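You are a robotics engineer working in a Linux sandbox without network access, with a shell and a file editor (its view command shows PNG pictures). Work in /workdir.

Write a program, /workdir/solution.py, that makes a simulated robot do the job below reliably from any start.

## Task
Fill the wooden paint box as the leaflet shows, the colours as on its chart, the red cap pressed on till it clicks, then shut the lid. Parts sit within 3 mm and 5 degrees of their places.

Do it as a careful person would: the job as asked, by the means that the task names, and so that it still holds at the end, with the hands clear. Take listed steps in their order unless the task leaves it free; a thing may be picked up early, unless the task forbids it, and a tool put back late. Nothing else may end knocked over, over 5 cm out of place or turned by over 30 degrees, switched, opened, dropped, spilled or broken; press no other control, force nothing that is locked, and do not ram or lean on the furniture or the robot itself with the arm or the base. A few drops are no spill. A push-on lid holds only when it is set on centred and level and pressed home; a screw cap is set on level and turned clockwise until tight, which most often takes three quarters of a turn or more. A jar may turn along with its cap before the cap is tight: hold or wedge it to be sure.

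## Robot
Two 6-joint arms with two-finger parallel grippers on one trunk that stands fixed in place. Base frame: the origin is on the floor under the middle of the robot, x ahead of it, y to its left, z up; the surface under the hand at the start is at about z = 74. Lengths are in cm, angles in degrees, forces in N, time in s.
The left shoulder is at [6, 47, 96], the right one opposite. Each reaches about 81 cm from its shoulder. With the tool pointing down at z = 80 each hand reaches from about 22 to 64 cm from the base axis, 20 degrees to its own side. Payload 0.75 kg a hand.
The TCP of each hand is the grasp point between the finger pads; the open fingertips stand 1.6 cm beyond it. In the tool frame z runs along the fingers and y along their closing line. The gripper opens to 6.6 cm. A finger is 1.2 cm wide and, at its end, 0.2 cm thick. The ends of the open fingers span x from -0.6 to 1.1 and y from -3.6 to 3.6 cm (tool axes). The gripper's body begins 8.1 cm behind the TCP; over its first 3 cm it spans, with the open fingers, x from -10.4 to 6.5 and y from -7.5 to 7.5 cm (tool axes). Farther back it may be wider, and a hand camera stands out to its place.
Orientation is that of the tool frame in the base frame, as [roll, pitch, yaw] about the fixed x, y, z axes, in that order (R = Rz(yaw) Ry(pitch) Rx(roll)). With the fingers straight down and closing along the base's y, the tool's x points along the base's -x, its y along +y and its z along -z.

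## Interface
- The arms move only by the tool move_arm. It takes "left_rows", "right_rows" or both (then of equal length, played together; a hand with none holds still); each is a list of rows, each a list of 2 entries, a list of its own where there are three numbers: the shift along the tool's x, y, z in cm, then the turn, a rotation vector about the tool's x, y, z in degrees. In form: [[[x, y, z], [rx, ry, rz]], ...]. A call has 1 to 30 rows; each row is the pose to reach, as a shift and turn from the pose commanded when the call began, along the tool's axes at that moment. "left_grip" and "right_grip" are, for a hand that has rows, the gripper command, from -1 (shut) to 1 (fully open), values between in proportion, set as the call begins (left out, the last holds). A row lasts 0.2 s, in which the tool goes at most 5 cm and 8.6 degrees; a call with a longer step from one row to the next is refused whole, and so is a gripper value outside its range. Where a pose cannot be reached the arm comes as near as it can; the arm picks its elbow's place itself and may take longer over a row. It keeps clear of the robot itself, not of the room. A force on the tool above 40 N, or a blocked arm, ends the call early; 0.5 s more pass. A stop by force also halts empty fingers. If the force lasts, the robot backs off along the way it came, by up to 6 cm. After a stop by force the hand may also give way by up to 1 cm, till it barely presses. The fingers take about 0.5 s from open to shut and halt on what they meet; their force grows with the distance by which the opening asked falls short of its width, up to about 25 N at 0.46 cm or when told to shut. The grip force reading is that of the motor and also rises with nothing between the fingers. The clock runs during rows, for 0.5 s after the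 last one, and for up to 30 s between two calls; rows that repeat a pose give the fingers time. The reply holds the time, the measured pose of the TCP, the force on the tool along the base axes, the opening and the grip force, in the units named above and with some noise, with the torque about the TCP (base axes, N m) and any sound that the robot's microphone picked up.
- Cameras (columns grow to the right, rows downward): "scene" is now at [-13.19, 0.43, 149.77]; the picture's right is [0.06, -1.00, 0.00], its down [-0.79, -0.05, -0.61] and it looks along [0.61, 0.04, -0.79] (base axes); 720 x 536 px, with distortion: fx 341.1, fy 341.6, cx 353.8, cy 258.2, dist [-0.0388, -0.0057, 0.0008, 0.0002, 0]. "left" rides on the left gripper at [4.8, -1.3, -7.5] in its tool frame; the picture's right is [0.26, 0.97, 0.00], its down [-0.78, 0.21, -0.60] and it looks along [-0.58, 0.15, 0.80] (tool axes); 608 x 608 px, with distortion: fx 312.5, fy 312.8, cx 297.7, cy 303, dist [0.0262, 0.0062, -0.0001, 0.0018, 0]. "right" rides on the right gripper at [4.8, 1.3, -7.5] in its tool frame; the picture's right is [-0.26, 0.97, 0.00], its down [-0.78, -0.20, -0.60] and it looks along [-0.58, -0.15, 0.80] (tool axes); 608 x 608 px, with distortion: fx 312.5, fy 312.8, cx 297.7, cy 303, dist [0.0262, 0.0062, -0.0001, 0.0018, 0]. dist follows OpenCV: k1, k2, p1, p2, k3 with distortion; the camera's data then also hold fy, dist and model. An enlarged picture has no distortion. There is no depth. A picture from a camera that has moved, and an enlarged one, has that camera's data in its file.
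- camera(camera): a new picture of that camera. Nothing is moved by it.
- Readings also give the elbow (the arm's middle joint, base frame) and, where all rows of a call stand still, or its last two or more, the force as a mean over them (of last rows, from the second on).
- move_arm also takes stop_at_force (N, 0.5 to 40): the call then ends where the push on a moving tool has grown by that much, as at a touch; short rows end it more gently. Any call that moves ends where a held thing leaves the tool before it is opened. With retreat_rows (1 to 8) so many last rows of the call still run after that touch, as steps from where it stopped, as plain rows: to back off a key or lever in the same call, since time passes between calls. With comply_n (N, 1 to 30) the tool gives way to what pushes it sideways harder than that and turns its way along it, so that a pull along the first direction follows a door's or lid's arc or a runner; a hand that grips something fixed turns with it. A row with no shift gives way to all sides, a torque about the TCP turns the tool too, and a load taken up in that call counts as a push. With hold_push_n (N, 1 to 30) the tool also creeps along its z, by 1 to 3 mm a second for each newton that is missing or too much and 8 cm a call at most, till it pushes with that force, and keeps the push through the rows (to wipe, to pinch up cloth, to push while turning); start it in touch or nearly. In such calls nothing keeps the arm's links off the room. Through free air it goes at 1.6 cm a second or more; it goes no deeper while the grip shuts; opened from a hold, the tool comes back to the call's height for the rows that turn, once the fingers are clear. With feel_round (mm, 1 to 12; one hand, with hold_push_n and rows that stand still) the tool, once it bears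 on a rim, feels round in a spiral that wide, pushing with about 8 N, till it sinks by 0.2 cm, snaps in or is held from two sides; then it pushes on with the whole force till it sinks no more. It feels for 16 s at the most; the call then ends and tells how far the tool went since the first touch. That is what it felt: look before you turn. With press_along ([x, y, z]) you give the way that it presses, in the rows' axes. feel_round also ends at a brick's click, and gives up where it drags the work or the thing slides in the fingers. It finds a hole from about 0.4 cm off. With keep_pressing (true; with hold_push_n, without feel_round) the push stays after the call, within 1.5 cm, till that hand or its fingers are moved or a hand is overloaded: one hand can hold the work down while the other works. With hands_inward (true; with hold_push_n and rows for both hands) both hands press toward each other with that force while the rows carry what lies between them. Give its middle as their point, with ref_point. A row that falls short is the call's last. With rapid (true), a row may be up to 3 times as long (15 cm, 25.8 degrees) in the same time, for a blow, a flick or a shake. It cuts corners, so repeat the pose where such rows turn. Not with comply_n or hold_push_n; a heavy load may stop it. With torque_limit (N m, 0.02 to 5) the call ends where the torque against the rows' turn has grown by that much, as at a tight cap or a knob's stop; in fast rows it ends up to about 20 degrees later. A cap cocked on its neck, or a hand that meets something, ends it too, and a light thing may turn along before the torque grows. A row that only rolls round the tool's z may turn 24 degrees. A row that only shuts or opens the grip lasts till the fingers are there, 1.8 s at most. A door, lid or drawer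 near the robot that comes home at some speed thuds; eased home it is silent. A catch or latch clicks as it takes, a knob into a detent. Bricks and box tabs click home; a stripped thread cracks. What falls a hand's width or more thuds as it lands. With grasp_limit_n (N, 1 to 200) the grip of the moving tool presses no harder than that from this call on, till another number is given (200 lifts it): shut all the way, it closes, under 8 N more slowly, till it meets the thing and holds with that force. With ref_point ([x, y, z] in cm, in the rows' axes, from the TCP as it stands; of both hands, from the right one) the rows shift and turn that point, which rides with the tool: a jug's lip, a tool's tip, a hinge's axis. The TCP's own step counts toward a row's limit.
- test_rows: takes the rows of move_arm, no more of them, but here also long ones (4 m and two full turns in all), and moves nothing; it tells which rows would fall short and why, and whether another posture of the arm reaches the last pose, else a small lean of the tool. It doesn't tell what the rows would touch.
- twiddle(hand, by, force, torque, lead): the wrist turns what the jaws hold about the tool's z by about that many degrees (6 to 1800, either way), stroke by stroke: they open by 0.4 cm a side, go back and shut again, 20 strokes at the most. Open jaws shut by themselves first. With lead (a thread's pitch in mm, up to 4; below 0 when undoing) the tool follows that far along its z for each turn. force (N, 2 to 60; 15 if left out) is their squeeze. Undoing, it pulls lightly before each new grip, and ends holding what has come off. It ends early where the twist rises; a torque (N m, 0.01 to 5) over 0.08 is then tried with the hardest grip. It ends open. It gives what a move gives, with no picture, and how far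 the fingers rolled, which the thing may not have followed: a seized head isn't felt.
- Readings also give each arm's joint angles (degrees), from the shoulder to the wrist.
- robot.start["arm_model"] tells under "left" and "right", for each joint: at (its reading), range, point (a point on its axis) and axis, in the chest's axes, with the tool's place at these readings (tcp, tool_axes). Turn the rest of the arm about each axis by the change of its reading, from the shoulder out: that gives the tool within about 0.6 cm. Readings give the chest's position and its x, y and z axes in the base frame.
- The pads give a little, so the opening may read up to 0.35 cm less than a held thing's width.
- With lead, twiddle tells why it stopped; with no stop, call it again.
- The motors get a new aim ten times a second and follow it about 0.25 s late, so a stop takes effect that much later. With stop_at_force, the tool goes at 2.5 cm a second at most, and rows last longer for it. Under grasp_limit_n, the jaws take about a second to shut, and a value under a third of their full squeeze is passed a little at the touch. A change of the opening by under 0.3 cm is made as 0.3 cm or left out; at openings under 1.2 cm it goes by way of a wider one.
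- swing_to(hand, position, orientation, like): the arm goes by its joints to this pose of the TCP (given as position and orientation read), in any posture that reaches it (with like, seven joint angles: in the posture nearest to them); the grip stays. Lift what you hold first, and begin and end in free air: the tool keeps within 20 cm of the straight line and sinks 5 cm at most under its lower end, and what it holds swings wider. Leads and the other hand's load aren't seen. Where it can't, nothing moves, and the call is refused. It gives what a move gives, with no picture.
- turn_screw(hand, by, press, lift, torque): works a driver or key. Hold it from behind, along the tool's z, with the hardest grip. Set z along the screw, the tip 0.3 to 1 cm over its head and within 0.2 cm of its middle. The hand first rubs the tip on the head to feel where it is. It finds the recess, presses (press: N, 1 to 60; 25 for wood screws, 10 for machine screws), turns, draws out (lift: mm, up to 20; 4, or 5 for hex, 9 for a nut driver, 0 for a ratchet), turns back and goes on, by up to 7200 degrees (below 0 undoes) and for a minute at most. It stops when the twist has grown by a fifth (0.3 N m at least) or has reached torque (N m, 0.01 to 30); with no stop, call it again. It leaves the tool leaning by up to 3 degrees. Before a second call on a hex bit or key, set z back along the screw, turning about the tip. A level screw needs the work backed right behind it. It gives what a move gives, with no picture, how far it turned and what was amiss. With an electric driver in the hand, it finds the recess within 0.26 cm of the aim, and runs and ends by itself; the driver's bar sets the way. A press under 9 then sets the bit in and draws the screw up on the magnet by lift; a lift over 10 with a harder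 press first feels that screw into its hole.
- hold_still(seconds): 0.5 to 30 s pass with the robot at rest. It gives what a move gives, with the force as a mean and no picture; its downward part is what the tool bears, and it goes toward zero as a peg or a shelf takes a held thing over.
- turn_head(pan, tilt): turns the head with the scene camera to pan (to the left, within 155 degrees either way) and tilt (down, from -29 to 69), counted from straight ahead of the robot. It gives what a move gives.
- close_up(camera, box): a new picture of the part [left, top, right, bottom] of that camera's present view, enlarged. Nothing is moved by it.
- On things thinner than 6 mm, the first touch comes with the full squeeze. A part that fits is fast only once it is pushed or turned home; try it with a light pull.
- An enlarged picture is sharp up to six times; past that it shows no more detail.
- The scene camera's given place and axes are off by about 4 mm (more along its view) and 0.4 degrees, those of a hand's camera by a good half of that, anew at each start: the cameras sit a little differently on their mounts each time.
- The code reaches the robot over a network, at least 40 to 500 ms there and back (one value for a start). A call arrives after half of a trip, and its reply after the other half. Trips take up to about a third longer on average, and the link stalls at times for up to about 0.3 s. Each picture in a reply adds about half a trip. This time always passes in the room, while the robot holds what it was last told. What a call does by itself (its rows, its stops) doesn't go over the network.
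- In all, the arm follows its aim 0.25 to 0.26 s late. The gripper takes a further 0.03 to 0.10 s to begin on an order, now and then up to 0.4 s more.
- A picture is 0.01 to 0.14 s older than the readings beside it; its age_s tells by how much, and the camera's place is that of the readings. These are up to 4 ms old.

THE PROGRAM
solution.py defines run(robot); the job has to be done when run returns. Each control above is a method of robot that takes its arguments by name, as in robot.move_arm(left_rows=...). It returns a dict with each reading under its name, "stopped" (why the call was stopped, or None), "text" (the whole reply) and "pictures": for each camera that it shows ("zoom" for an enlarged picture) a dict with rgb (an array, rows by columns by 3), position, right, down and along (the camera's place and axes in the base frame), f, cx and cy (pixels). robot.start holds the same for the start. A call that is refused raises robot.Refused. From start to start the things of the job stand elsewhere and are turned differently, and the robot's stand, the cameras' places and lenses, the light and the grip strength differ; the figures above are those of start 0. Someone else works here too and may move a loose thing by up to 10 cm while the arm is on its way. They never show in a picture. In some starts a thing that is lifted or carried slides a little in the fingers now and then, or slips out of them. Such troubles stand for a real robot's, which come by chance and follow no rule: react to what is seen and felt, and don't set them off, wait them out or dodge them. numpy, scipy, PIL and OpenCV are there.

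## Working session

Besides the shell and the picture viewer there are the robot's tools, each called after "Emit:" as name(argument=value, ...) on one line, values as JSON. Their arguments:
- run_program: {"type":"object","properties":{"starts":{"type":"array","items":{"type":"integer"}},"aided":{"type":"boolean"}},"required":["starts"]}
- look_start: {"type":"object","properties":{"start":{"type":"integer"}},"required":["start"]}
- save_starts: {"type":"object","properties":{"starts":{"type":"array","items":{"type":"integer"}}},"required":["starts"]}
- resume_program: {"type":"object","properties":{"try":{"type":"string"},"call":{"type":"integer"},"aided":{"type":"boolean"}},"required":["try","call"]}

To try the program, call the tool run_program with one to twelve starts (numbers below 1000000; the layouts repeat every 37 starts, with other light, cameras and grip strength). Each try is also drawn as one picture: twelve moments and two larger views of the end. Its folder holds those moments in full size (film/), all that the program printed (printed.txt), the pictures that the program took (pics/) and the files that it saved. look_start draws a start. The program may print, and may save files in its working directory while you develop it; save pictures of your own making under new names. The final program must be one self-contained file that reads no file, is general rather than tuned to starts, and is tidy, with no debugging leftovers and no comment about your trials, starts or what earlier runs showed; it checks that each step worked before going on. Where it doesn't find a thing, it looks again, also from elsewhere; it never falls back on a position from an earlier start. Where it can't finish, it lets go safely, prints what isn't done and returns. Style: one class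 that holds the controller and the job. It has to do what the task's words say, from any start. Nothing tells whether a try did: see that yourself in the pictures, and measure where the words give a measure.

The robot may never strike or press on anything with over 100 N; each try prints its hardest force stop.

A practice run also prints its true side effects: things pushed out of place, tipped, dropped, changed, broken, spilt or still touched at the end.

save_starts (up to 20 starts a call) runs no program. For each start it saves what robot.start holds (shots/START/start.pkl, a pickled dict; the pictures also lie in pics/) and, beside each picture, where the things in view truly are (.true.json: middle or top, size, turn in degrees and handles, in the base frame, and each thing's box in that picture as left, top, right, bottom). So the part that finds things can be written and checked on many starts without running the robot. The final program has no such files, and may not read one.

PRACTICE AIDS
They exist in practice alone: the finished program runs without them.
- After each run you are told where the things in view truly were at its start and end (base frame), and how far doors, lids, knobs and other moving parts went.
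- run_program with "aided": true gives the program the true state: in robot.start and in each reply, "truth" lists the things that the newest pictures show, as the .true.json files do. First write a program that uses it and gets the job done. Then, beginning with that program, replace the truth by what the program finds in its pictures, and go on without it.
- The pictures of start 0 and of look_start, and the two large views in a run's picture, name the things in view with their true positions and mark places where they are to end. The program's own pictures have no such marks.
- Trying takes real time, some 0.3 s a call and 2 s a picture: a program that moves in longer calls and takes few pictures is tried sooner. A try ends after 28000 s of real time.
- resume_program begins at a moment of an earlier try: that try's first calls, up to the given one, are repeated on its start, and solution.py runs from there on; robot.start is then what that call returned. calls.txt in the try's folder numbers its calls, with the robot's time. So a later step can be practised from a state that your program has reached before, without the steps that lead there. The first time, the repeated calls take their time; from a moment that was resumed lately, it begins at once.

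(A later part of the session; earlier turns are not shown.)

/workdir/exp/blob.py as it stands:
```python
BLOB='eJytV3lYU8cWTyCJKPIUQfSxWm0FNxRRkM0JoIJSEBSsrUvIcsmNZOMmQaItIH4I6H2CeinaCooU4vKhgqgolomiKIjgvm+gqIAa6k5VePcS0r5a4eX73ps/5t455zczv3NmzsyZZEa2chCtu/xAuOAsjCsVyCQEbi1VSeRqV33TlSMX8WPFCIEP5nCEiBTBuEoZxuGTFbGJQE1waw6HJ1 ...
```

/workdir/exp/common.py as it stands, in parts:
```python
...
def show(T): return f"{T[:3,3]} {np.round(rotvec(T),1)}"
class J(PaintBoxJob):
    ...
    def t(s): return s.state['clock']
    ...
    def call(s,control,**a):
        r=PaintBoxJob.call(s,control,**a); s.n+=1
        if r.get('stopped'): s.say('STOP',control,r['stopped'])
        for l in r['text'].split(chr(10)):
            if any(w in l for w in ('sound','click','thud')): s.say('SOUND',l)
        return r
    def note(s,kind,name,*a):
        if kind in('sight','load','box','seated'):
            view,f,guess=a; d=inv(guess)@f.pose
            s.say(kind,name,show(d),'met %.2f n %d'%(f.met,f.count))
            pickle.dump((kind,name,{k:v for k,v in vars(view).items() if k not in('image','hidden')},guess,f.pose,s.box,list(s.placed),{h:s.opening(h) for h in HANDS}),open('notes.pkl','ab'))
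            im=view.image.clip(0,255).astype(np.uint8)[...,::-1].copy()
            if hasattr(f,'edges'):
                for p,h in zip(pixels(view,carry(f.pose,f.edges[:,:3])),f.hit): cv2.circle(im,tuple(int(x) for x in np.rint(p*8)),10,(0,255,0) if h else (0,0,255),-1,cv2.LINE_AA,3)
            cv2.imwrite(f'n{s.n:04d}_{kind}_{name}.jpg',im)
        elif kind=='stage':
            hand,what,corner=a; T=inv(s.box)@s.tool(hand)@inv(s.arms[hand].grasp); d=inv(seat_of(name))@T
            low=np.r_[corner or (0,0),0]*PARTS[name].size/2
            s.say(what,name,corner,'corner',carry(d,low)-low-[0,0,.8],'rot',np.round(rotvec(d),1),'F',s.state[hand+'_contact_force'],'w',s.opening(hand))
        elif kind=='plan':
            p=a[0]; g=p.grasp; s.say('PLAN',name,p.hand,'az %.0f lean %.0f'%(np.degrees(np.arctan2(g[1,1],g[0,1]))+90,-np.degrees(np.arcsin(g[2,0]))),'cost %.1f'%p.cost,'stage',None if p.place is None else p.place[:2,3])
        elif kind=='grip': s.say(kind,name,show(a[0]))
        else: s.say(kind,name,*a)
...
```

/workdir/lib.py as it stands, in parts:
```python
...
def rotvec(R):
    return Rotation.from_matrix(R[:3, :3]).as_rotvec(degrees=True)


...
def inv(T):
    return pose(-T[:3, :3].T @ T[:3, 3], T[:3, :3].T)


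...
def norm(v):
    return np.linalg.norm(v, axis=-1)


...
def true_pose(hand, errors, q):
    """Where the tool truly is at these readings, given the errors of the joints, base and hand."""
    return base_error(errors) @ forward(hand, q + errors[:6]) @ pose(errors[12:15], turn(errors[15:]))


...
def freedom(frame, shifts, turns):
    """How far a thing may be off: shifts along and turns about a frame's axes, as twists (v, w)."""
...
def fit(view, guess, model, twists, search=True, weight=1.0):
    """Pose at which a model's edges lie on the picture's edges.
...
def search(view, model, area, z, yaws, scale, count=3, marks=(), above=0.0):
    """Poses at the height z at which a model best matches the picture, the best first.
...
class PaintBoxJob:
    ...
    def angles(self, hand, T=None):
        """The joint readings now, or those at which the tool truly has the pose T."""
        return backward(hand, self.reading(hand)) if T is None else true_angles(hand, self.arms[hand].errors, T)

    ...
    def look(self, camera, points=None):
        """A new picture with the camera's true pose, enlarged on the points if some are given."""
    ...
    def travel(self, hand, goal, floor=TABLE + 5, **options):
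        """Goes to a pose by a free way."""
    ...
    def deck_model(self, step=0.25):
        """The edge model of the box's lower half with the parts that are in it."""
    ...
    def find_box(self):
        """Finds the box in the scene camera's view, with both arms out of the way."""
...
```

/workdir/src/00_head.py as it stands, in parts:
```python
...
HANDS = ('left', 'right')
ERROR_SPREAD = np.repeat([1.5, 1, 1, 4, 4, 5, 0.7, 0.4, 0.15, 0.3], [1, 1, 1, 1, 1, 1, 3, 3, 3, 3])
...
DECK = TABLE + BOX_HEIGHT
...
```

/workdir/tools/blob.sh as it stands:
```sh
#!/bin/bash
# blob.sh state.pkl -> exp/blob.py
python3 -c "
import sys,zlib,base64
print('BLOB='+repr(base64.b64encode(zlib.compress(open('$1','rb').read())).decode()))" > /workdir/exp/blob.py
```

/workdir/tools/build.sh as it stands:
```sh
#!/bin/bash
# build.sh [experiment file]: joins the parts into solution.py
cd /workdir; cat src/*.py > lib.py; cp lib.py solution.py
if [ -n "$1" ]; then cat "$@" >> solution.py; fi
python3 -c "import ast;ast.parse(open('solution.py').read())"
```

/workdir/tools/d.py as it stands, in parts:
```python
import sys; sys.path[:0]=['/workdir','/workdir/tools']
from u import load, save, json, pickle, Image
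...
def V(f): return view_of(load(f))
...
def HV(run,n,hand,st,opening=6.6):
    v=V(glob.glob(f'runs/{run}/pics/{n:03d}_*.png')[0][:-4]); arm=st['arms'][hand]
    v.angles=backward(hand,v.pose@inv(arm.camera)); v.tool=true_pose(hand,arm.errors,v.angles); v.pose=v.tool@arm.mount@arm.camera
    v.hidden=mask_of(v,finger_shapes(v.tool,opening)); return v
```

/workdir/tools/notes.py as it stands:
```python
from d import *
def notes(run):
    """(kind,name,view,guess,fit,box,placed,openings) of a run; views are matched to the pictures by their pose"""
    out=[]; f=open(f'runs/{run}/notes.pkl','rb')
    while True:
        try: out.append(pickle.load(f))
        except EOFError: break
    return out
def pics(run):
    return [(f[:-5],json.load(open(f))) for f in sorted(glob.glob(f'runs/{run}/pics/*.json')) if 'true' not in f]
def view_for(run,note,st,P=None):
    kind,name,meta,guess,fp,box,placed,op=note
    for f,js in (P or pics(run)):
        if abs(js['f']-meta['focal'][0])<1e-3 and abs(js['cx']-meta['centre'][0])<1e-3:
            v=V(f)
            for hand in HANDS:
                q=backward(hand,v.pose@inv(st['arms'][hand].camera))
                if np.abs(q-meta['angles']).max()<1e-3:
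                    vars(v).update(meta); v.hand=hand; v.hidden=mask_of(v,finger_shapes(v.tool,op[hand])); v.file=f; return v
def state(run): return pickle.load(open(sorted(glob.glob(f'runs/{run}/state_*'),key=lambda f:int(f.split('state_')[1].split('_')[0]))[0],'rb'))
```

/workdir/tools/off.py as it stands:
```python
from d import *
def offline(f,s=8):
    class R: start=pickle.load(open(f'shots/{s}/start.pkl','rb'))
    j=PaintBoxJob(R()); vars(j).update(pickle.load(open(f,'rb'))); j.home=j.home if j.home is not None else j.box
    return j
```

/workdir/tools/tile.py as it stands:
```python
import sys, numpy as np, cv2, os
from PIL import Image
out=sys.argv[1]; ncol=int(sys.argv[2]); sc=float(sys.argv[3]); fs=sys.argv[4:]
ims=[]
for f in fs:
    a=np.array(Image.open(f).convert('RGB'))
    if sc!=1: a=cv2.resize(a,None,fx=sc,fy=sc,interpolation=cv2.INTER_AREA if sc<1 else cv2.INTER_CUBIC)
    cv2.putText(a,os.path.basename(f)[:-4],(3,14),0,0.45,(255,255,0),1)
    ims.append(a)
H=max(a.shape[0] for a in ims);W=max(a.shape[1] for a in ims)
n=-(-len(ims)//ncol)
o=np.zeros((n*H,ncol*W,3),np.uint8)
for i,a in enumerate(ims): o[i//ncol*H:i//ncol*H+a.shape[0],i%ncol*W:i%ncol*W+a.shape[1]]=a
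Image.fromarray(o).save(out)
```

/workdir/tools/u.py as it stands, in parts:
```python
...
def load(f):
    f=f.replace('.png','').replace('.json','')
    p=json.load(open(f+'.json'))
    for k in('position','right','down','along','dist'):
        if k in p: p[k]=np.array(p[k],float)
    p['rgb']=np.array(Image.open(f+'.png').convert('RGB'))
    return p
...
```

View /workdir/view/a.png

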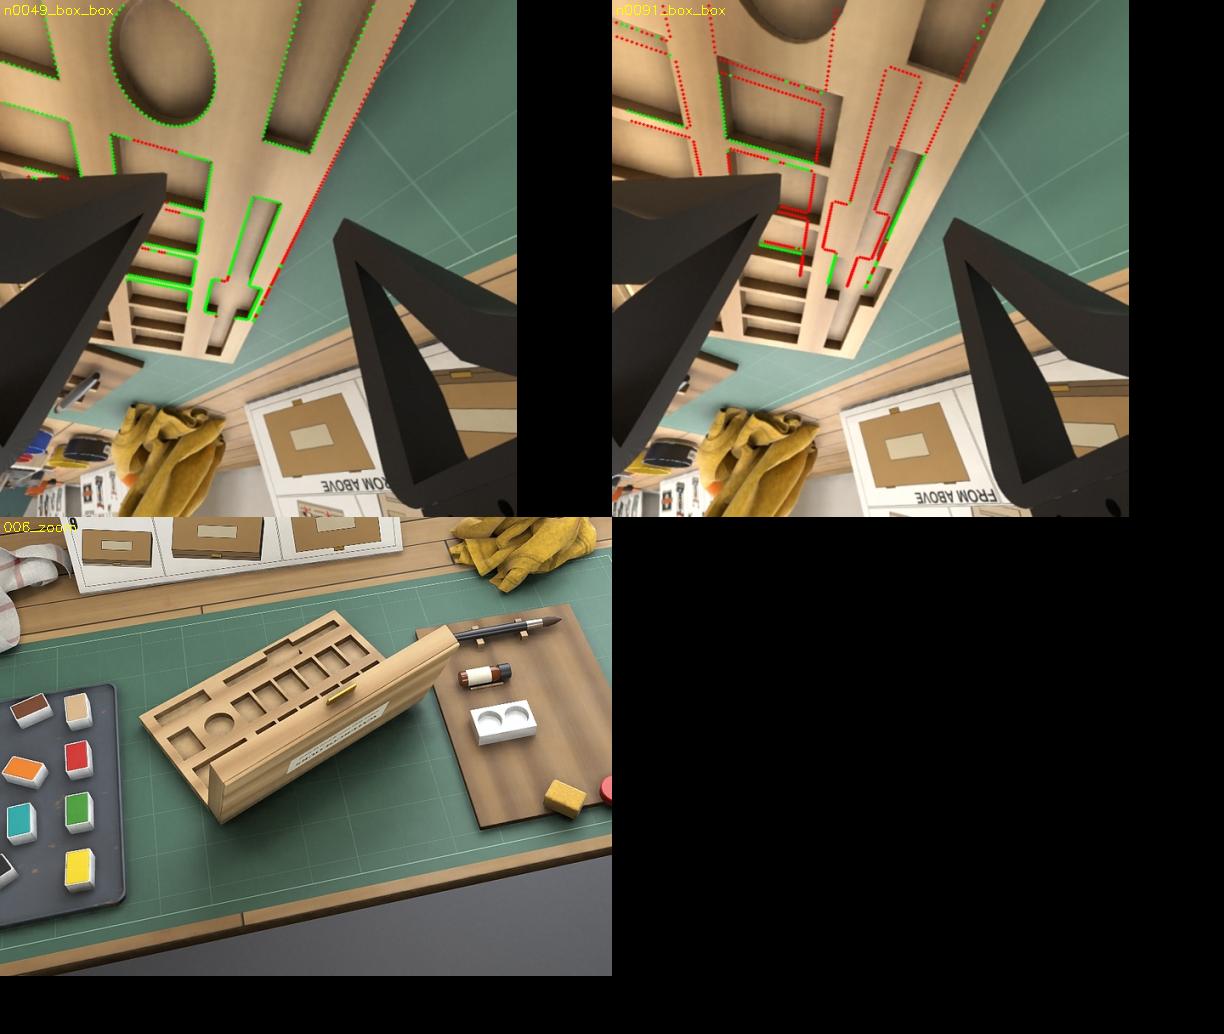

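```bash
cd /workdir && cat > /tmp/t3.py <<'E'
import sys; sys.path[:0]=['/workdir/tools']
from notes import *
from off import offline
run='022_start8'; st=state(run); N=notes(run); box=N[0][3]; hand='left'; arm=st['arms'][hand]
j=offline(glob.glob(f'runs/{run}/state_*ready.pkl')[0],8)
S=[]
for n in (10,12,15,17,20,22,25,61,66,81,86,91,96):
    v=HV(run,n,hand,st); f=fit(v,box,j.deck_model(),freedom(inv(box)@v.tool,.6,2))
    print(n,v.angles.round(1),'met %.2f n %d'%(f.met,f.count),show(inv(box)@f.pose)); S.append((v.angles,inv(v.pose)@f.pose))
def cal(S):
    def misses(errors):
        poses=[inv(box)@true_pose(hand,errors,q)@arm.mount@arm.camera@seen for q,seen in S]
        return np.array([np.r_[T[:3,3]/.08,rotvec(T)/.2] for T in poses])
    e=least_squares(lambda e:np.r_[misses(e).ravel(),e/ERROR_SPREAD],arm.errors,loss='soft_l1',f_scale=2).x
    print(e.round(2)); print((misses(e)*np.repeat([.08,.2],3)).round(2))
cal(S[:7]); cal(S)
E
python3 /tmp/t3.py
```

```text
10 [  38.7   45.7   31.4    5.7  103.1 -117.7] met 0.90 n 935 [-1.26 -0.56  1.57] rot [-0.84  2.08 -0.27]
12 [ 30.8   3.1 100.7  26.9  58.3 -89.2] met 0.88 n 1068 [0.18 0.17 0.06] rot [ 0.19 -0.58  0.07]
15 [ 63.6  25.6  66.8 -20.4  86.3 -21.2] met 0.93 n 1125 [ 0.02  0.12 -0.18] rot [ 0.26 -0.05  0.06]
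17 [ 57.8  -5.2 119.8 -11.   30.8  -0.4] met 0.85 n 1029 [-0.11 -0.04  0.05] rot [-0.02 -0.05  0.22]
20 [26.8 29.8 60.7 17.6 80.5 29.5] met 1.00 n 831 [ 0.19  0.06 -0.08] rot [-0.02  0.19  0.08]
22 [ 71.5  11.7  98.3 -43.5  63.6  73.5] met 0.92 n 894 [-0.06  0.03  0.02] rot [-0.16  0.08  0.02]
25 [ 63.4  44.1  38.5 -14.2  99.7 104.2] met 0.93 n 788 [ 0.07 -0.12 -0.1 ] rot [-0.16 -0.21 -0.16]
61 [ 40.4  62.3  35.7   9.   68.7 -29.1] met 0.90 n 618 [-0.75 -0.33  1.06] rot [-0.25  1.98 -0.37]
66 [ 40.8  63.   34.8   8.9  69.6 -28.8] met 0.89 n 628 [-0.64 -0.27  0.93] rot [-0.16  1.79 -0.38]
81 [ 40.8  62.5  35.7   9.   69.1 -28.9] met 0.89 n 631 [-0.72 -0.3   1.03] rot [-0.22  1.96 -0.36]
86 [ 40.6  62.9  34.2   9.   69.6 -29. ] met 0.90 n 623 [-0.96 -0.41  1.37] rot [-0.44  2.46 -0.37]
91 [ 40.5  62.3  35.8   9.   69.  -28.9] met 0.90 n 625 [-0.7  -0.29  0.97] rot [-0.22  1.9  -0.34]
96 [ 40.5  62.6  35.4   8.8  69.5 -29. ] met 0.90 n 624 [-0.6  -0.25  0.89] rot [-0.14  1.72 -0.34]
[ 1.03  0.76 -0.12 -5.27  3.38  5.21  1.12 -0.59  0.18  0.21  0.11 -0.19  0.08  0.04  0.04  0.3  -0.21 -0.02]
[[-1.27 -0.56  1.57 -0.8   2.09 -0.27]
 [ 0.18  0.18  0.06  0.24 -0.57  0.07]
 [ 0.02  0.11 -0.18  0.32 -0.06  0.06]
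 [-0.12 -0.04  0.05  0.03 -0.05  0.21]
 [ 0.19  0.06 -0.09  0.05  0.22  0.08]
 [-0.06  0.03  0.02 -0.1   0.08  0.01]
 [ 0.07 -0.12 -0.1  -0.1  -0.18 -0.17]]
[ 1.38  4.   -2.98 -5.31  3.82  6.    0.75  0.32  1.45  0.67 -0.18 -0.38  0.02  0.01  0.33  0.58  0.16 -0.02]
[[-0.56 -0.65  0.65 -1.37  0.73 -0.06]
 [ 0.32 -0.02 -0.14  0.44 -2.08  0.07]
 [ 0.34  0.11 -0.66 -0.09 -1.15  0.63]
 [-0.31  0.07  0.05  0.2  -1.34  0.39]
 [ 0.33  0.01 -0.5   0.61 -0.68  0.18]
 [-0.37  0.22  0.08 -0.18 -0.36  0.23]
 [ 0.52 -0.04 -0.74 -0.45 -0.62  0.09]
 [-0.07 -0.04  0.12  0.04  0.57 -0.2 ]
 [ 0.05  0.03 -0.02  0.11  0.38 -0.2 ]
 [-0.04 -0.01  0.08  0.05  0.56 -0.17]
 [-0.28 -0.11  0.42 -0.16  1.06 -0.19]
 [-0.02  0.    0.03  0.06  0.5  -0.16]
 [ 0.08  0.04 -0.05  0.13  0.32 -0.15]]
```

```bash
cd /workdir && for n in 010 012 025 061 066 081 086 091 096; do python3 -c "
import json; j=json.load(open('runs/022_start8/pics/${n}_left.json')); print($n,{k:v for k,v in j.items() if k in ('age_s','time_s','clock')}, list(j.keys()) if $((10#$n))==10 else '')" 2>&1 | tail -1; done; sed -n 5,12p runs/022_start8/calls.txt; sed -n 47,66p runs/022_start8/calls.txt | tr '\n' ';'; python3 -c "
import pickle; s=pickle.load(open('shots/8/start.pkl','rb')); import json; print(json.dumps(s['arm_model']['left'])[:1500])"
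```

```text
SyntaxError: leading zeros in decimal integer literals are not permitted; use an 0o prefix for octal integers
SyntaxError: leading zeros in decimal integer literals are not permitted; use an 0o prefix for octal integers
SyntaxError: leading zeros in decimal integer literals are not permitted; use an 0o prefix for octal integers
SyntaxError: leading zeros in decimal integer literals are not permitted; use an 0o prefix for octal integers
SyntaxError: leading zeros in decimal integer literals are not permitted; use an 0o prefix for octal integers
SyntaxError: leading zeros in decimal integer literals are not permitted; use an 0o prefix for octal integers
SyntaxError: leading zeros in decimal integer literals are not permitted; use an 0o prefix for octal integers
SyntaxError: leading zeros in decimal integer literals are not permitted; use an 0o prefix for octal integers
SyntaxError: leading zeros in decimal integer literals are not permitted; use an 0o prefix for octal integers
5 9.1 s close_up
6 10.2 s camera
7 17.2 s move_arm
8 17.3 s camera
9 20.9 s move_arm
10 20.9 s camera
11 24.1 s move_arm
12 24.2 s camera
47 81.8 s close_up;48 106.6 s move_arm;49 106.7 s camera;50 112.1 s move_arm;51 112.2 s close_up;52 118.6 s move_arm;53 118.7 s camera;54 119.8 s move_arm;55 120.5 s move_arm;56 121.3 s move_arm;57 122.3 s move_arm;58 123.0 s move_arm;59 124.8 s move_arm;60 125.5 s move_arm;61 127.1 s move_arm;62 128.6 s move_arm;63 133.8 s move_arm;64 133.9 s close_up;65 140.2 s move_arm;66 140.2 s camera;{"at": [37.74, -4.36, 0.0, 95.72, 0.03, 89.77, 37.57], "range": [[-175.0, 175.0], [-104.0, 70.0], [0.0, 0.0], [2.0, 178.0], [-175.0, 175.0], [-105.0, 126.0], [-175.0, 175.0]], "point": [[6.0, 47.0, -4.8], [6.0, 47.0, 0.0], [6.0, 47.0, 0.0], [8.89, 44.76, 30.37], [24.7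, 32.52, 29.89], [32.61, 26.4, 29.65], [32.44, 26.53, 19.18]], "axis": [[0.0, 0.0, -1.0], [0.6121, 0.7908, 0.0], [0.0, 0.0, 0.0], [0.6121, 0.7908, 0.0], [-0.7906, 0.6119, 0.0238], [0.6121, 0.7908, -0.0005], [0.016, -0.0117, 0.9998]], "slides": [false, false, false, false, false, false, false], "tcp": [32.3, 26.64, 9.68], "tool_axes": [[-0.9999, 0.0021, 0.0152], [0.0023, 0.9999, 0.0117], [-0.0152, 0.0117, -0.9998]]}
```

```bash
cd /workdir && cat runs/022_start8/pics/061_left.json; echo; for n in 010 012 025 061 066 081 086 091 096; do grep -o '"age_s": [0-9.]*' runs/022_start8/pics/${n}_left.json; done; ls runs/022_start8/film; python3 tools/tile.py view/a.png 2 0.8 runs/022_start8/film/0[0-3]*
```

```text
{"position": [48.96, 9.18, 87.3], "right": [0.7968, 0.5966, -0.0952], "down": [0.4321, -0.4526, 0.78], "along": [0.4223, -0.6627, -0.6184], "f": 312.5, "cx": 297.7, "cy": 303.0, "fy": 312.8, "dist": [0.0262, 0.0062, -0.0001, 0.0018, 0], "model": "radial", "age_s": 0.039}
"age_s": 0.032
"age_s": 0.018
"age_s": 0.019
"age_s": 0.039
"age_s": 0.031
"age_s": 0.026
"age_s": 0.025
"age_s": 0.03
"age_s": 0.033
00_0s.png
01_24s.png
02_60s.png
03_107s.png
04_146s.png
05_189s.png
06_252s.png
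07_324s.png
08_420s.png
09_524s.png
10_680s.png
11_840s.png
```

View /workdir/view/a.png

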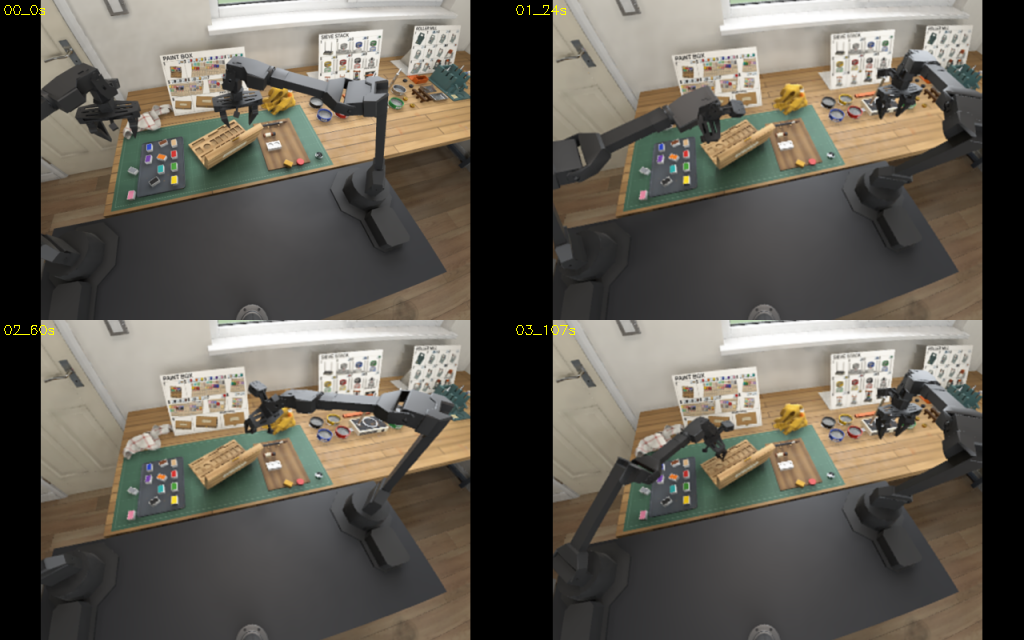

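```bash
cd /workdir && cat > /tmp/t4.py <<'E'
import sys; sys.path[:0]=['/workdir/tools']
from notes import *
from off import offline
for run in ('022_start8','022_start33','022_start12','022_start36','018_start8'):
    try: st=state(run)
    except Exception as e: print(run,'no state'); continue
    s=int(run.split('start')[1]); j=offline(sorted(glob.glob(f'runs/{run}/state_*'))[0],s); j.placed=[]
    zs=sorted(glob.glob(f'runs/{run}/pics/*_zoom.png'))[0][:-4]; v=V(zs)
    g=search(v,j.deck_model(.7),(25,70,-24,20),DECK,np.arange(0,360,3),4)
    box=max([fit(v,x.pose,j.deck_model(),freedom(np.eye(4),(.3,.3,0),(0,0,2))) for x in g],key=lambda f:f.count).pose
    for hand in HANDS:
        for f in sorted(glob.glob(f'runs/{run}/pics/*_{hand}.png'))[1:8]:
            n=int(os.path.basename(f)[:3]); v=HV(run,n,hand,st); r=fit(v,box,j.deck_model(),freedom(inv(box)@v.tool,.6,2))
            d=inv(box)@r.pose
            print(run[-2:],hand[0],n,v.angles.round(0),'met %.2f'%r.met,'%.2f %.2f'%(norm(d[:3,3]),norm(rotvec(d))),'***' if norm(d[:3,3])>.35 else '')
    if os.path.exists(f'runs/{run}/notes.pkl'):
      for n in notes(run):
        d=inv(n[3])@n[4]
        if n[0]=='box' and n[2]['angles'][2]<50: print('   note',n[2]['angles'].round(0),show(d))
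E
python3 /tmp/t4.py 2>&1 | cut -c1-130
```

```text
t8 l 10 [  39.   46.   31.    6.  103. -118.] met 0.90 2.10 2.26 ***
t8 l 12 [ 31.   3. 101.  27.  58. -89.] met 0.88 0.26 0.61 
t8 l 15 [ 64.  26.  67. -20.  86. -21.] met 0.93 0.21 0.28 
t8 l 17 [ 58.  -5. 120. -11.  31.  -0.] met 0.85 0.13 0.23 
t8 l 20 [27. 30. 61. 18. 80. 29.] met 1.00 0.22 0.21 
t8 l 22 [ 72.  12.  98. -43.  64.  73.] met 0.92 0.07 0.18 
t8 l 25 [ 63.  44.  38. -14. 100. 104.] met 0.93 0.17 0.31 
t8 r 31 [  27.   31.   59.   19.   77. -102.] met 0.99 0.01 0.20 
t8 r 33 [ 52.  34.  60. -16.  75. -58.] met 0.97 0.02 0.11 
t8 r 36 [ 40.   4. 105.   3.  36.   9.] met 0.95 0.04 0.41 
t8 r 38 [28. 21. 72. 13. 84. 12.] met 0.95 0.04 0.24 
t8 r 41 [ 55.  44.  32.  -5. 102.  26.] met 0.98 0.02 0.24 
t8 r 43 [ 76.  35.  56. -40.  74.  56.] met 0.92 0.03 0.22 
t8 r 46 [ 62.  17.  82. -12.  64. 155.] met 0.94 0.04 0.06 
   note [ 40.  62.  36.   9.  69. -29.] [-0.75 -0.33  1.05] rot [-0.24  1.77 -0.36]
   note [ 41.  63.  35.   9.  70. -29.] [-0.64 -0.27  0.92] rot [-0.18  1.6  -0.36]
   note [ 41.  62.  36.   9.  69. -29.] [-0.73 -0.32  1.02] rot [-0.22  1.77 -0.36]
   note [ 41.  63.  34.   9.  70. -29.] [-0.95 -0.44  1.38] rot [-0.47  1.92 -0.44]
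   note [ 41.  62.  36.   9.  69. -29.] [-0.7  -0.31  0.96] rot [-0.21  1.71 -0.36]
   note [ 41.  63.  35.   9.  69. -29.] [-0.61 -0.27  0.88] rot [-0.17  1.53 -0.35]
   note [ 41.  64.  31.   9.  71. -25.] [ 0.75  0.3  -0.25] rot [-0.17  0.12 -0.55]
   note [ 41.  65.  31.   9.  71. -25.] [ 0.71  0.31 -0.26] rot [-0.14  0.15 -0.61]
   note [ 41.  64.  31.   8.  71. -25.] [ 0.64  0.26 -0.13] rot [-0.19  0.29 -0.58]
   note [ 41.  65.  29.   8.  72. -25.] [0.59 0.19 0.04] rot [-0.12  0.26 -0.74]
   note [ 51.  63.  41.  12.  51. -12.] [0.05 0.03 0.05] rot [0.2  0.02 0.03]
   note [52. 62. 45.  4. 44. -9.] [-0.02  0.01 -0.02] rot [0.05 0.01 0.  ]
   note [53. 61. 43.  4. 49. -9.] [ 0.06  0.02 -0.  ] rot [-0.1  -0.09 -0.26]
   note [ 48.  66.  36.  21.  57. 129.] [ 0.01 -0.03  0.01] rot [0.01 0.06 0.04]
   note [ 49.  60.  44.  17.  55. 125.] [ 0.05  0.1  -0.  ] rot [0.   0.04 0.19]
33 l 11 [  41.   19.   77.   -4.   66. -119.] met 0.96 0.03 0.10 
33 l 14 [ 20.  47.  32.  29.  89. -61.] met 0.93 0.02 0.11 
33 l 16 [ 56.  36.  50. -20.  90. -31.] met 0.94 0.04 0.08 
33 l 19 [ 46.   4. 109.   3.  32. -21.] met 0.86 0.08 0.11 
33 l 22 [33. 23. 74. 15. 72. 60.] met 0.97 0.02 0.19 
33 l 24 [ 61.  51.  27. -27.  95.  78.] met 0.94 0.04 0.13 
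33 l 27 [ 51.   3. 108. -26.  46.  79.] met 0.90 0.03 0.11 
33 r 33 [  30.   47.   28.    7.  103. -135.] met 0.94 0.02 0.05 
33 r 35 [  22.   32.   66.   37.   82. -100.] met 0.94 0.04 0.05 
33 r 38 [ 26.  23.  72.  18.  64. -23.] met 0.96 0.04 0.20 
33 r 40 [ 57.  49.  31. -10.  88.   4.] met 0.93 0.03 0.38 
33 r 43 [ 27.  47.  30.  23. 105.  36.] met 0.98 0.04 0.16 
33 r 45 [47. 27. 70. -7. 59. 49.] met 0.95 0.02 0.18 
33 r 48 [ 58.  39.  42. -16.  92. 146.] met 0.97 0.07 0.17 
   note [ 29.  61.  42.  17.  63. -40.] [-0.48 -0.25  0.08] rot [ 0.07 -0.03  2.16]
   note [ 36.  60.  42.   3.  80. -24.] [0.03 0.04 0.03] rot [-0.1  -0.01 -0.09]
   note [ 47.  60.  46.  20.  49. -31.] [ 0.01 -0.02  0.03] rot [-0.11  0.32 -0.05]
   note [ 46.  59.  48.  21.  48. -32.] [-0.    0.01  0.01] rot [-0.1   0.33 -0.02]
   note [ 46.  59.  48.  20.  48. -31.] [ 0.09 -0.01  0.11] rot [-0.11 -0.15 -0.13]
   note [ 42.  58.  44.  -6.  79. -29.] [ 0.02 -0.01 -0.01] rot [-0.02  0.06  0.01]
   note [ 40.  58.  43.   2.  80. -33.] [ 0.07 -0.01 -0.  ] rot [ 0.04  0.05 -0.33]
12 l 10 [  44.   16.   82.   -5.   62. -110.] met 1.00 0.04 0.19 
12 l 12 [ 23.  45.  39.  28.  89. -86.] met 0.98 0.09 0.15 
12 l 15 [ 56.  41.  41. -20.  94. -33.] met 0.86 0.03 0.05 
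12 l 17 [45. 12. 90.  8. 56. 16.] met 0.81 0.08 0.16 
12 l 20 [38. 41. 39. 16. 89. 22.] met 0.92 0.03 0.19 
12 l 22 [ 63.  34.  65. -35.  60.  64.] met 0.91 0.05 0.10 
12 l 25 [ 47.  46.  30.   5.  88. 133.] met 1.00 0.03 0.15 
12 r 32 [  23.   38.   47.   14.   81. -152.] met 0.92 0.09 0.12 
12 r 34 [ 51.  23.  77. -12.  71. -70.] met 0.90 0.08 0.22 
12 r 38 [ 39.  13.  99.  34.  35. -37.] met 0.87 0.03 0.18 
12 r 40 [41. 38. 50. 12. 81. 47.] met 0.96 0.03 0.09 
12 r 43 [ 57.  13.  99. -39.  45.  61.] met 0.86 0.08 0.14 
12 r 45 [ 65.  48.  31. -34.  95. 106.] met 0.86 0.06 0.14 
12 r 48 [ 52.  25.  70.  -9.  66. 143.] met 0.93 0.09 0.05 
   note [47. 64. 34. -3. 80. 36.] [ 0.06 -0.08 -0.06] rot [-0.03 -0.02  0.08]
36 l 11 [  58.   45.   32.   -9.   91. -157.] met 1.00 0.02 0.21 
36 l 14 [ 41.  26.  73.  33.  71. -47.] met 0.95 0.05 0.11 
36 l 16 [ 68.  41.  43. -17.  92. -28.] met 1.00 0.01 0.12 
36 l 19 [ 75.   9. 102. -24.  39.  24.] met 1.00 0.05 0.02 
36 l 21 [58. 19. 76.  6. 66. 60.] met 1.00 0.02 0.12 
36 l 24 [ 83.  30.  69. -41.  78.  75.] met 1.00 0.03 0.11 
36 l 26 [ 77.  47.  26. -13.  91. 129.] met 1.00 0.05 0.08 
36 r 34 [  18.   52.   29.   21.  114. -147.] met 0.97 0.01 0.08 
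36 r 37 [ 26. -30. 138.  28.  45. -73.] met 0.99 0.05 0.07 
36 r 39 [ 62. -15. 121. -23.  74. -32.] met 1.00 0.03 0.06 
36 r 42 [ 59.  46.  29. -17. 111.  -2.] met 0.93 0.02 0.12 
36 r 44 [22. 12. 87. 17. 81. 32.] met 0.97 0.03 0.10 
36 r 47 [ 63.  19.  81. -12.  67. 124.] met 1.00 0.03 0.14 
36 r 49 [ 24.  48.  27.  18. 109. 148.] met 0.99 0.03 0.09 
018_start8 no state
```

```bash
cd /workdir && tools/blob.sh runs/022_start8/state_105_ready.pkl 2>/dev/null || ls runs/022_start8/state*; cat > exp/e15.py <<'E'
def run(robot):
    j=J(robot); st=pickle.loads(zlib.decompress(base64.b64decode(BLOB)))
    j.find_box(); j.room=st['room']; box=j.box; hand='left'
    for h in HANDS: j.arms[h].errors,j.arms[h].mount=st['arms'][h].errors,st['arms'][h].mount
    def probe(tag):
        v=j.look(hand); f=fit(v,box,j.deck_model(),freedom(inv(box)@v.tool,.9,3.5))
        print(tag,'t %.1f'%j.t(),v.angles.round(1),j.state['left_joint angles'],'F',j.state['left_contact_force'],'met %.2f'%f.met,show(inv(box)@f.pose))
    for q in ([38.7,45.7,45,5.7,92,-117.7],[38.7,45.7,31.4,5.7,103.1,-117.7],[40.4,58,45,9,63,-29],[40.4,62.3,35.7,9,68.7,-29.1],[40.6,64,31,8.6,71,-25],[40.4,58,45,9,63,-29],[50,62.3,35.7,9,68.7,-29.1]):
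        j.travel(hand,true_pose(hand,j.arms[hand].errors,np.array(q,float)))
        probe('now  '); j.call('hold_still',seconds=2); probe('later')
    print(j.state['text'])
E
tools/build.sh exp/common.py exp/blob.py exp/e15.py
```

```text
(no output)
```

Emit:
run_program(starts=[8])

```text
start 8: the program ran to its end; ended at 50 s after 33 calls; force stops 0; side effects: none; picture: runs/023_start8/film.png
truly, at the start (base frame, cm): wooden paint box middle [49.2, -0.9, 74.8], turned 115.0 degrees; yellow paint pan middle [32.2, 21.2, 75.2], turned -92.0 degrees; orange paint pan middle [45.6, 26.8, 75.2], turned -29.0 degrees; red paint pan middle [46.0, 21.2, 75.2], turned -88.0 degrees; pink paint pan middle [29.4, 38.9, 74.8], turned 87.0 degrees; purple paint pan middle [46.0, 32.8, 75.2], turned -95.0 degrees; blue paint pan middle [52.9, 32.8, 75.2], turned -86.0 degrees; teal paint pan middle [39.1, 27.0, 75.2], turned -88.0 degrees; green paint pan middle [39.1, 21.2, 75.2], turned -90.0 degrees; beige paint pan middle [52.9, 21.2, 75.2], turned -86.0 degrees; brown paint pan middle [54.2, 26.3, 75.2], turned -160.0 degrees; grey paint pan middle [41.5, 39.5, 74.8], turned 145.0 degrees; black paint pan middle [33.5, 29.6, 75.2], turned -150.0 degrees; mixing dish middle [40.0, -25.0, 75.6], turned -90.0 degrees; lifting pad middle [28.7, -28.3, 75.7], turned -43.0 degrees; water pot middle [30.2, -43.9, 75.0], turned -132.0 degrees
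truly, at the end (base frame, cm): wooden paint box middle [49.2, -0.9, 74.8], turned 115.0 degrees; yellow paint pan middle [32.2, 21.2, 75.2], turned -92.0 degrees; orange paint pan middle [45.6, 26.8, 75.2], turned -29.0 degrees; red paint pan middle [46.0, 21.2, 75.2], turned -88.0 degrees; pink paint pan middle [29.4, 38.9, 74.8], turned 87.0 degrees; purple paint pan middle [46.0, 32.8, 75.2], turned -95.0 degrees; teal paint pan middle [39.1, 27.0, 75.2], turned -88.0 degrees; green paint pan middle [39.1, 21.2, 75.2], turned -90.0 degrees; beige paint pan middle [52.9, 21.2, 75.2], turned -86.0 degrees; brown paint pan middle [54.2, 26.3, 75.2], turned -160.0 degrees; grey paint pan middle [41.5, 39.5, 74.8], turned 145.0 degrees; black paint pan middle [33.5, 29.6, 75.2], turned -150.0 degrees; mixing dish middle [40.0, -25.0, 75.6], turned -90.0 degrees; lifting pad middle [28.7, -28.3, 75.7], turned -43.0 degrees; water pot middle [30.2, -43.9, 75.0], turned -132.0 degrees; travel brush middle [53.6, -29.0, 75.8], turned -180.0 degrees
now   t 16.7 [  38.8   45.8   44.7    5.6   92.4 -117.3] [38.8, 45.5, 0.0, 45.3, 5.6, 92.1, -117.4] F [-13.4, 11.6, -2.6] met 0.90 [ 0.22  0.15 -0.22] [ 0.4 -0.3 -0.1]
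later t 19.5 [  38.8   45.9   44.4    5.6   92.5 -117.3] [38.8, 45.7, 0.0, 44.8, 5.6, 92.3, -117.4] F [-13.3, 10.5, -3.0] met 0.90 [ 0.24  0.16 -0.23] [ 0.4 -0.3 -0.1]
now   t 21.6 [  38.8   45.7   32.     5.7  103.1 -117.8] [38.7, 45.4, 0.0, 32.4, 5.7, 102.9, -117.9] F [-14.5, 12.6, -5.4] met 0.92 [-0.81 -0.35  1.01] [-0.5  1.4 -0.2]
later t 24.4 [  38.8   45.9   31.1    5.7  103.4 -117.8] [38.7, 45.6, 0.0, 31.6, 5.7, 103.1, -117.9] F [-14.3, 11.8, -4.0] met 0.92 [ 0.16  0.07 -0.17] [ 0.3 -0.4 -0.3]
now   t 29.0 [ 40.3  57.7  45.8   8.8  62.7 -29. ] [40.3, 57.5, 0.0, 46.2, 8.8, 62.5, -29.1] F [-13.6, 13.1, 0.9] met 0.91 [ 0.2   0.08 -0.21] [ 0.5  0.1 -0.2]
later t 31.8 [ 40.3  57.8  45.6   8.8  62.7 -29. ] [40.3, 57.7, 0.0, 45.8, 8.8, 62.6, -29.1] F [-12.5, 12.3, 1.8] met 0.91 [ 0.21  0.08 -0.22] [ 0.6  0.1 -0.2]
now   t 33.4 [ 40.3  62.2  36.4   9.   68.7 -29. ] [40.3, 62.0, 0.0, 36.8, 9.0, 68.4, -29.1] F [-16.0, 13.8, 0.8] met 0.90 [-0.1  -0.04  0.18] [ 0.4  0.6 -0.4]
later t 36.2 [ 40.3  62.5  35.4   9.   69.  -29. ] [40.3, 62.3, 0.0, 35.9, 9.0, 68.7, -29.1] F [-14.5, 12.7, 1.5] met 0.92 [ 0.11  0.03 -0.19] [ 0.6  0.1 -0.4]
now   t 37.6 [ 40.5  63.5  31.8   8.4  70.6 -25.2] [40.5, 63.1, 0.0, 32.6, 8.4, 70.2, -25.4] F [-14.0, 13.1, 0.7] met 0.91 [-0.76 -0.34  0.99] [-0.2  1.9 -0.5]
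later t 40.4 [ 40.5  64.   31.1   8.4  71.1 -25.3] [40.5, 63.8, 0.0, 31.5, 8.4, 70.9, -25.3] F [-13.6, 13.4, 1.2] met 0.91 [ 0.03 -0.   -0.18] [ 0.6  0.1 -0.5]
now   t 42.0 [ 40.5  57.9  45.2   9.   63.  -28.7] [40.5, 57.8, 0.0, 45.4, 9.0, 62.9, -28.8] F [-9.0, 6.1, 2.8] met 0.90 [ 0.19  0.08 -0.22] [ 0.6  0.1 -0.2]
later t 44.8 [ 40.5  57.9  45.3   9.   63.  -28.7] [40.5, 57.8, 0.0, 45.4, 9.0, 62.8, -28.8] F [-3.7, 2.8, 1.6] met 0.92 [ 0.21  0.09 -0.21] [ 0.6  0.1 -0.2]
now   t 47.0 [ 50.   62.6  35.8   9.   69.1 -29.2] [50.0, 62.2, 0.0, 36.5, 9.0, 68.7, -29.3] F [-11.5, 15.6, 1.5] met 0.93 [-0.49 -0.1   0.45] [ 0.2  1.2 -0.3]
later t 49.8 [ 50.   63.1  34.4   8.9  69.4 -29.1] [50.0, 62.8, 0.0, 34.9, 9.0, 69.2, -29.2] F [-4.6, 7.1, 2.5] met 0.89 [ 0.    0.04 -0.29] [ 0.5 -0.1 -0.3]
taken
```

```bash
cd /workdir && awk '/PLAN pot/{exit} 1' runs/022_start33/log.txt | cut -c1-200 | awk 'NR<8 || !/slide/ || NR%2==0' | head -70; ls runs/022_start33/film
```

```text
  10.0 #6 room box [57.81 -0.8  75.7 ] [  0.    0.  111.5] {'front': np.float64(40.00000000000004), 'right': np.float64(-18.47131121533259), 'left': np.float64(17.19535545133433)}
  90.4 #47 survey missing []
  90.4 #47 goals box [(np.float64(29.5), array([49., -3.]), -95), (np.float64(67.8), array([49. ,  2.1]), -95), (np.float64(30.8), array([49. , -1.3]), -110), (np.float64(21.4), array([49. ,  0.9]), -
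 115.8 #49 box box [-0.48 -0.25  0.08] [ 0.1 -0.   2.2] met 0.10 n 48
 121.9 #51 got box [52.02 -0.04 75.7 ] [  0.    0.  116.3] [49.    0.94 75.7 ] [  -0.   -0. -110.]
 128.5 #53 box box [0.03 0.04 0.03] [-0.1 -0.  -0.1] met 0.87 n 430
 134.7 #58 stroke left [10.95 -5.2   1.  ] [11.2 -5.2 -0.6] 4.6 24
 137.6 #60 slide left 2 lag 1.2 [-1.06  0.44 -1.09 -0.18 -0.08  0.57] [-0.06 -0.33  0.68  0.08 -0.28 -0.17] 4.62 [-20.9, 12.8, 1.1] [-0.22 -1.19  0.1 ] [0.5 0.6 1.6]
 140.0 #62 slide left 6 lag 0.6 [ 0.57 -0.11  0.03  0.15  0.01 -0.03] [-0.44 -0.54  0.9   0.03 -0.66  0.79] 4.67 [14.8, -9.1, -4.8] [0.08 0.6  0.09] [-0.1  0.1 -0.5]
 142.7 #64 slide left 10 lag 0.2 [-0.34  0.14 -0.44 -0.02  0.45  0.12] [-0.1  -0.58  0.82  0.13 -0.4   0.89] 4.65 [9.7, -9.8, -7.0] [ 0.16 -0.28  0.07] [ 0.1 -0.1  0.4]
 145.3 #66 slide left 14 lag 0.2 [-0.11  0.02 -0.16 -0.07 -0.1   0.33] [-0.34 -0.43  0.37  0.11  0.    0.73] 4.63 [9.6, -11.4, -5.6] [0.17 0.   0.05] [-0.1  0.2  0.4]
 147.7 #68 slide left 18 lag 0.6 [-0.8   0.59 -1.42 -0.35  0.05  0.93] [-0.6  -0.22 -0.12  0.12 -0.03  1.07] 4.72 [-13.6, 16.9, 2.4] [1.02 0.28 0.11] [-0.6  0.6  1.6]
 150.1 #70 STOP move_arm stopped in row 2 (left hand): the force on the tool passed its limit at 40 N (the readings are from after the stop); the commanded pose is now the measured one
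 161.0 #76 got box [46.22 -1.83 75.7 ] [  -0.    -0.  -163.3] [49.    0.94 75.7 ] [  -0.   -0. -110.]
 168.7 #78 box box [ 0.01 -0.02  0.03] [-0.1  0.3 -0.1] met 0.96 n 621
 176.1 #84 stroke left [0.3  3.77 1.14] [ 0.3   4.35 -0.38] 3.3 14
 180.3 #87 slide left 4 lag 2.2 [-2.77 -0.15  0.04 -0.74 -0.48  0.93] [-0.75 -0.23  0.24 -0.02 -0.55  0.08] 3.3 [8.7, -17.2, -3.9] [-0.78 -3.31  0.64] [2.1 0.2 2.8]
 182.3 #89 slide left 4 lag 4.0 [-2.83  0.04 -0.35 -0.46 -0.16 -0.05] [-3.55 -0.27  0.   -0.74 -0.72  0.89] 3.31 [-22.3, 3.7, 0.1] [-0.75 -3.31  0.63] [1.9 0.2 2. ]
 183.8 #90 STOP move_arm stopped in row 1 (left hand): the arm was blocked; the commanded pose is now the measured one
 183.8 #90 slide left 4 lag 3.9 [-2.85  0.19 -0.61 -0.45 -0.1   0.47] [-4.97 -0.25 -0.17 -0.97 -0.8   0.86] 3.3 [-5.5, 7.6, 2.2] [-0.71 -3.34  0.59] [1.9 0.3 2.5]
 195.2 #96 got box [46.39 -1.1  75.7 ] [  -0.    -0.  -163.4] [49.    0.94 75.7 ] [  -0.   -0. -110.]
 202.8 #98 box box [-0.    0.01  0.01] [-0.1  0.3 -0. ] met 0.97 n 618
 207.9 #102 stroke left [0.3  3.77 1.14] [ 0.3   4.35 -0.38] 3.3 14
 210.9 #104 slide left 2 lag 1.2 [-1.57  0.01 -0.3  -0.2  -0.01 -0.15] [-0.02  0.08 -0.05  0.06 -0.07  0.09] 3.27 [-17.6, 11.2, 4.1] [-0.46 -1.78  0.45] [1.  0.2 1. ]
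 213.2 #106 slide left 4 lag 3.9 [-2.57  0.01 -0.31 -0.73 -0.56  0.8 ] [-2.06  0.09 -0.28 -0.48 -0.53  0.55] 3.33 [1.7, -13.7, 0.5] [-0.57 -3.15  0.59] [2.1 0.5 2.4]
 215.2 #108 slide left 4 lag 3.8 [-2.63 -0.02 -0.23 -0.48 -0.54 -0.06] [-4.65  0.09 -0.57 -1.12 -1.09  1.  ] 3.34 [-15.0, -3.9, 2.1] [-0.59 -3.15  0.59] [2.  0.5 1.8]
 216.2 #109 STOP move_arm stopped in row 1 (left hand): the arm was blocked; the commanded pose is now the measured one
 216.2 #109 slide left 4 lag 3.7 [-2.62  0.09 -0.38 -0.56 -0.63  0.71] [-5.97  0.08 -0.69 -1.36 -1.36  0.97] 3.31 [-4.3, 6.3, 2.6] [-0.57 -3.18  0.55] [2.1 0.6 2.5]
 227.4 #115 got box [46.54 -0.94 75.7 ] [  -0.    -0.  -162.5] [49.    0.94 75.7 ] [  -0.   -0. -110.]
 235.2 #117 box box [ 0.09 -0.01  0.11] [-0.1 -0.2 -0.1] met 0.97 n 641
 241.3 #122 stroke left [0.3  3.77 1.14] [ 0.3   4.35 -0.38] 3.3 14
 244.2 #124 slide left 2 lag 1.2 [-1.73  0.12 -0.35 -0.22  0.17 -0.41] [ 0.24  0.46 -0.54 -0.14  0.06  0.32] 3.27 [-18.1, 12.5, 4.6] [-0.61 -1.93  0.4 ] [ 1.  -0.   0.9]
 246.7 #126 slide left 6 lag 1.6 [-0.32 -0.74  1.47  0.14 -0.95  0.24] [-1.16  0.46 -0.67 -0.51  0.21  0.51] 3.27 [10.0, -12.0, 0.7] [-0.18 -0.35  0.17] [0.2 0.2 0.7]
 249.3 #128 slide left 10 lag 0.7 [ 0.44  0.15 -0.47  0.43  0.48 -0.13] [-1.04  0.03  0.09 -0.51 -0.15  0.9 ] 3.29 [-9.2, 10.3, 4.3] [-0.02  0.59  0.06] [-0.4 -0.2 -0.2]
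 251.8 #130 slide left 14 lag 0.3 [-0.14 -0.07  0.06  0.06  0.06  0.  ] [-0.75 -0.09  0.28 -0.34 -0.28  1.01] 3.36 [-12.9, 14.9, 2.9] [ 0.05 -0.15  0.  ] [ 0.1 -0.1  0.2]
 261.9 #135 got box [49.04  1.07 75.7 ] [  -0.    -0.  -111.6] [49.    0.94 75.7 ] [  -0.   -0. -110.]
00_0s.png
01_19s.png
02_59s.png
03_90s.png
04_129s.png
05_180s.png
06_235s.png
07_329s.png
08_412s.png
09_517s.png
10_716s.png
11_768s.png
```

```bash
cd /workdir && ls runs/022_start33/pics | grep png | sed -n 28,48p | tr '\n' ' '; python3 - <<'E'
import glob,os,subprocess
z=[f for f in sorted(glob.glob('runs/022_start33/pics/*_zoom.png')) if 60<int(os.path.basename(f)[:3])<165]
print(z)
subprocess.run(['python3','tools/tile.py','view/a.png','2','0.85']+z[-5:-1])
E
```

```text
059_zoom.png 060_zoom.png 061_zoom.png 064_left.png 067_zoom.png 070_left.png 097_zoom.png 099_left.png 120_zoom.png 122_left.png 141_zoom.png 144_left.png 164_zoom.png 166_zoom.png 168_zoom.png 176_zoom.png 185_zoom.png 188_zoom.png 191_zoom.png 192_zoom.png 194_zoom.png ['runs/022_start33/pics/061_zoom.png', 'runs/022_start33/pics/067_zoom.png', 'runs/022_start33/pics/097_zoom.png', 'runs/022_start33/pics/120_zoom.png', 'runs/022_start33/pics/141_zoom.png', 'runs/022_start33/pics/164_zoom.png']
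```

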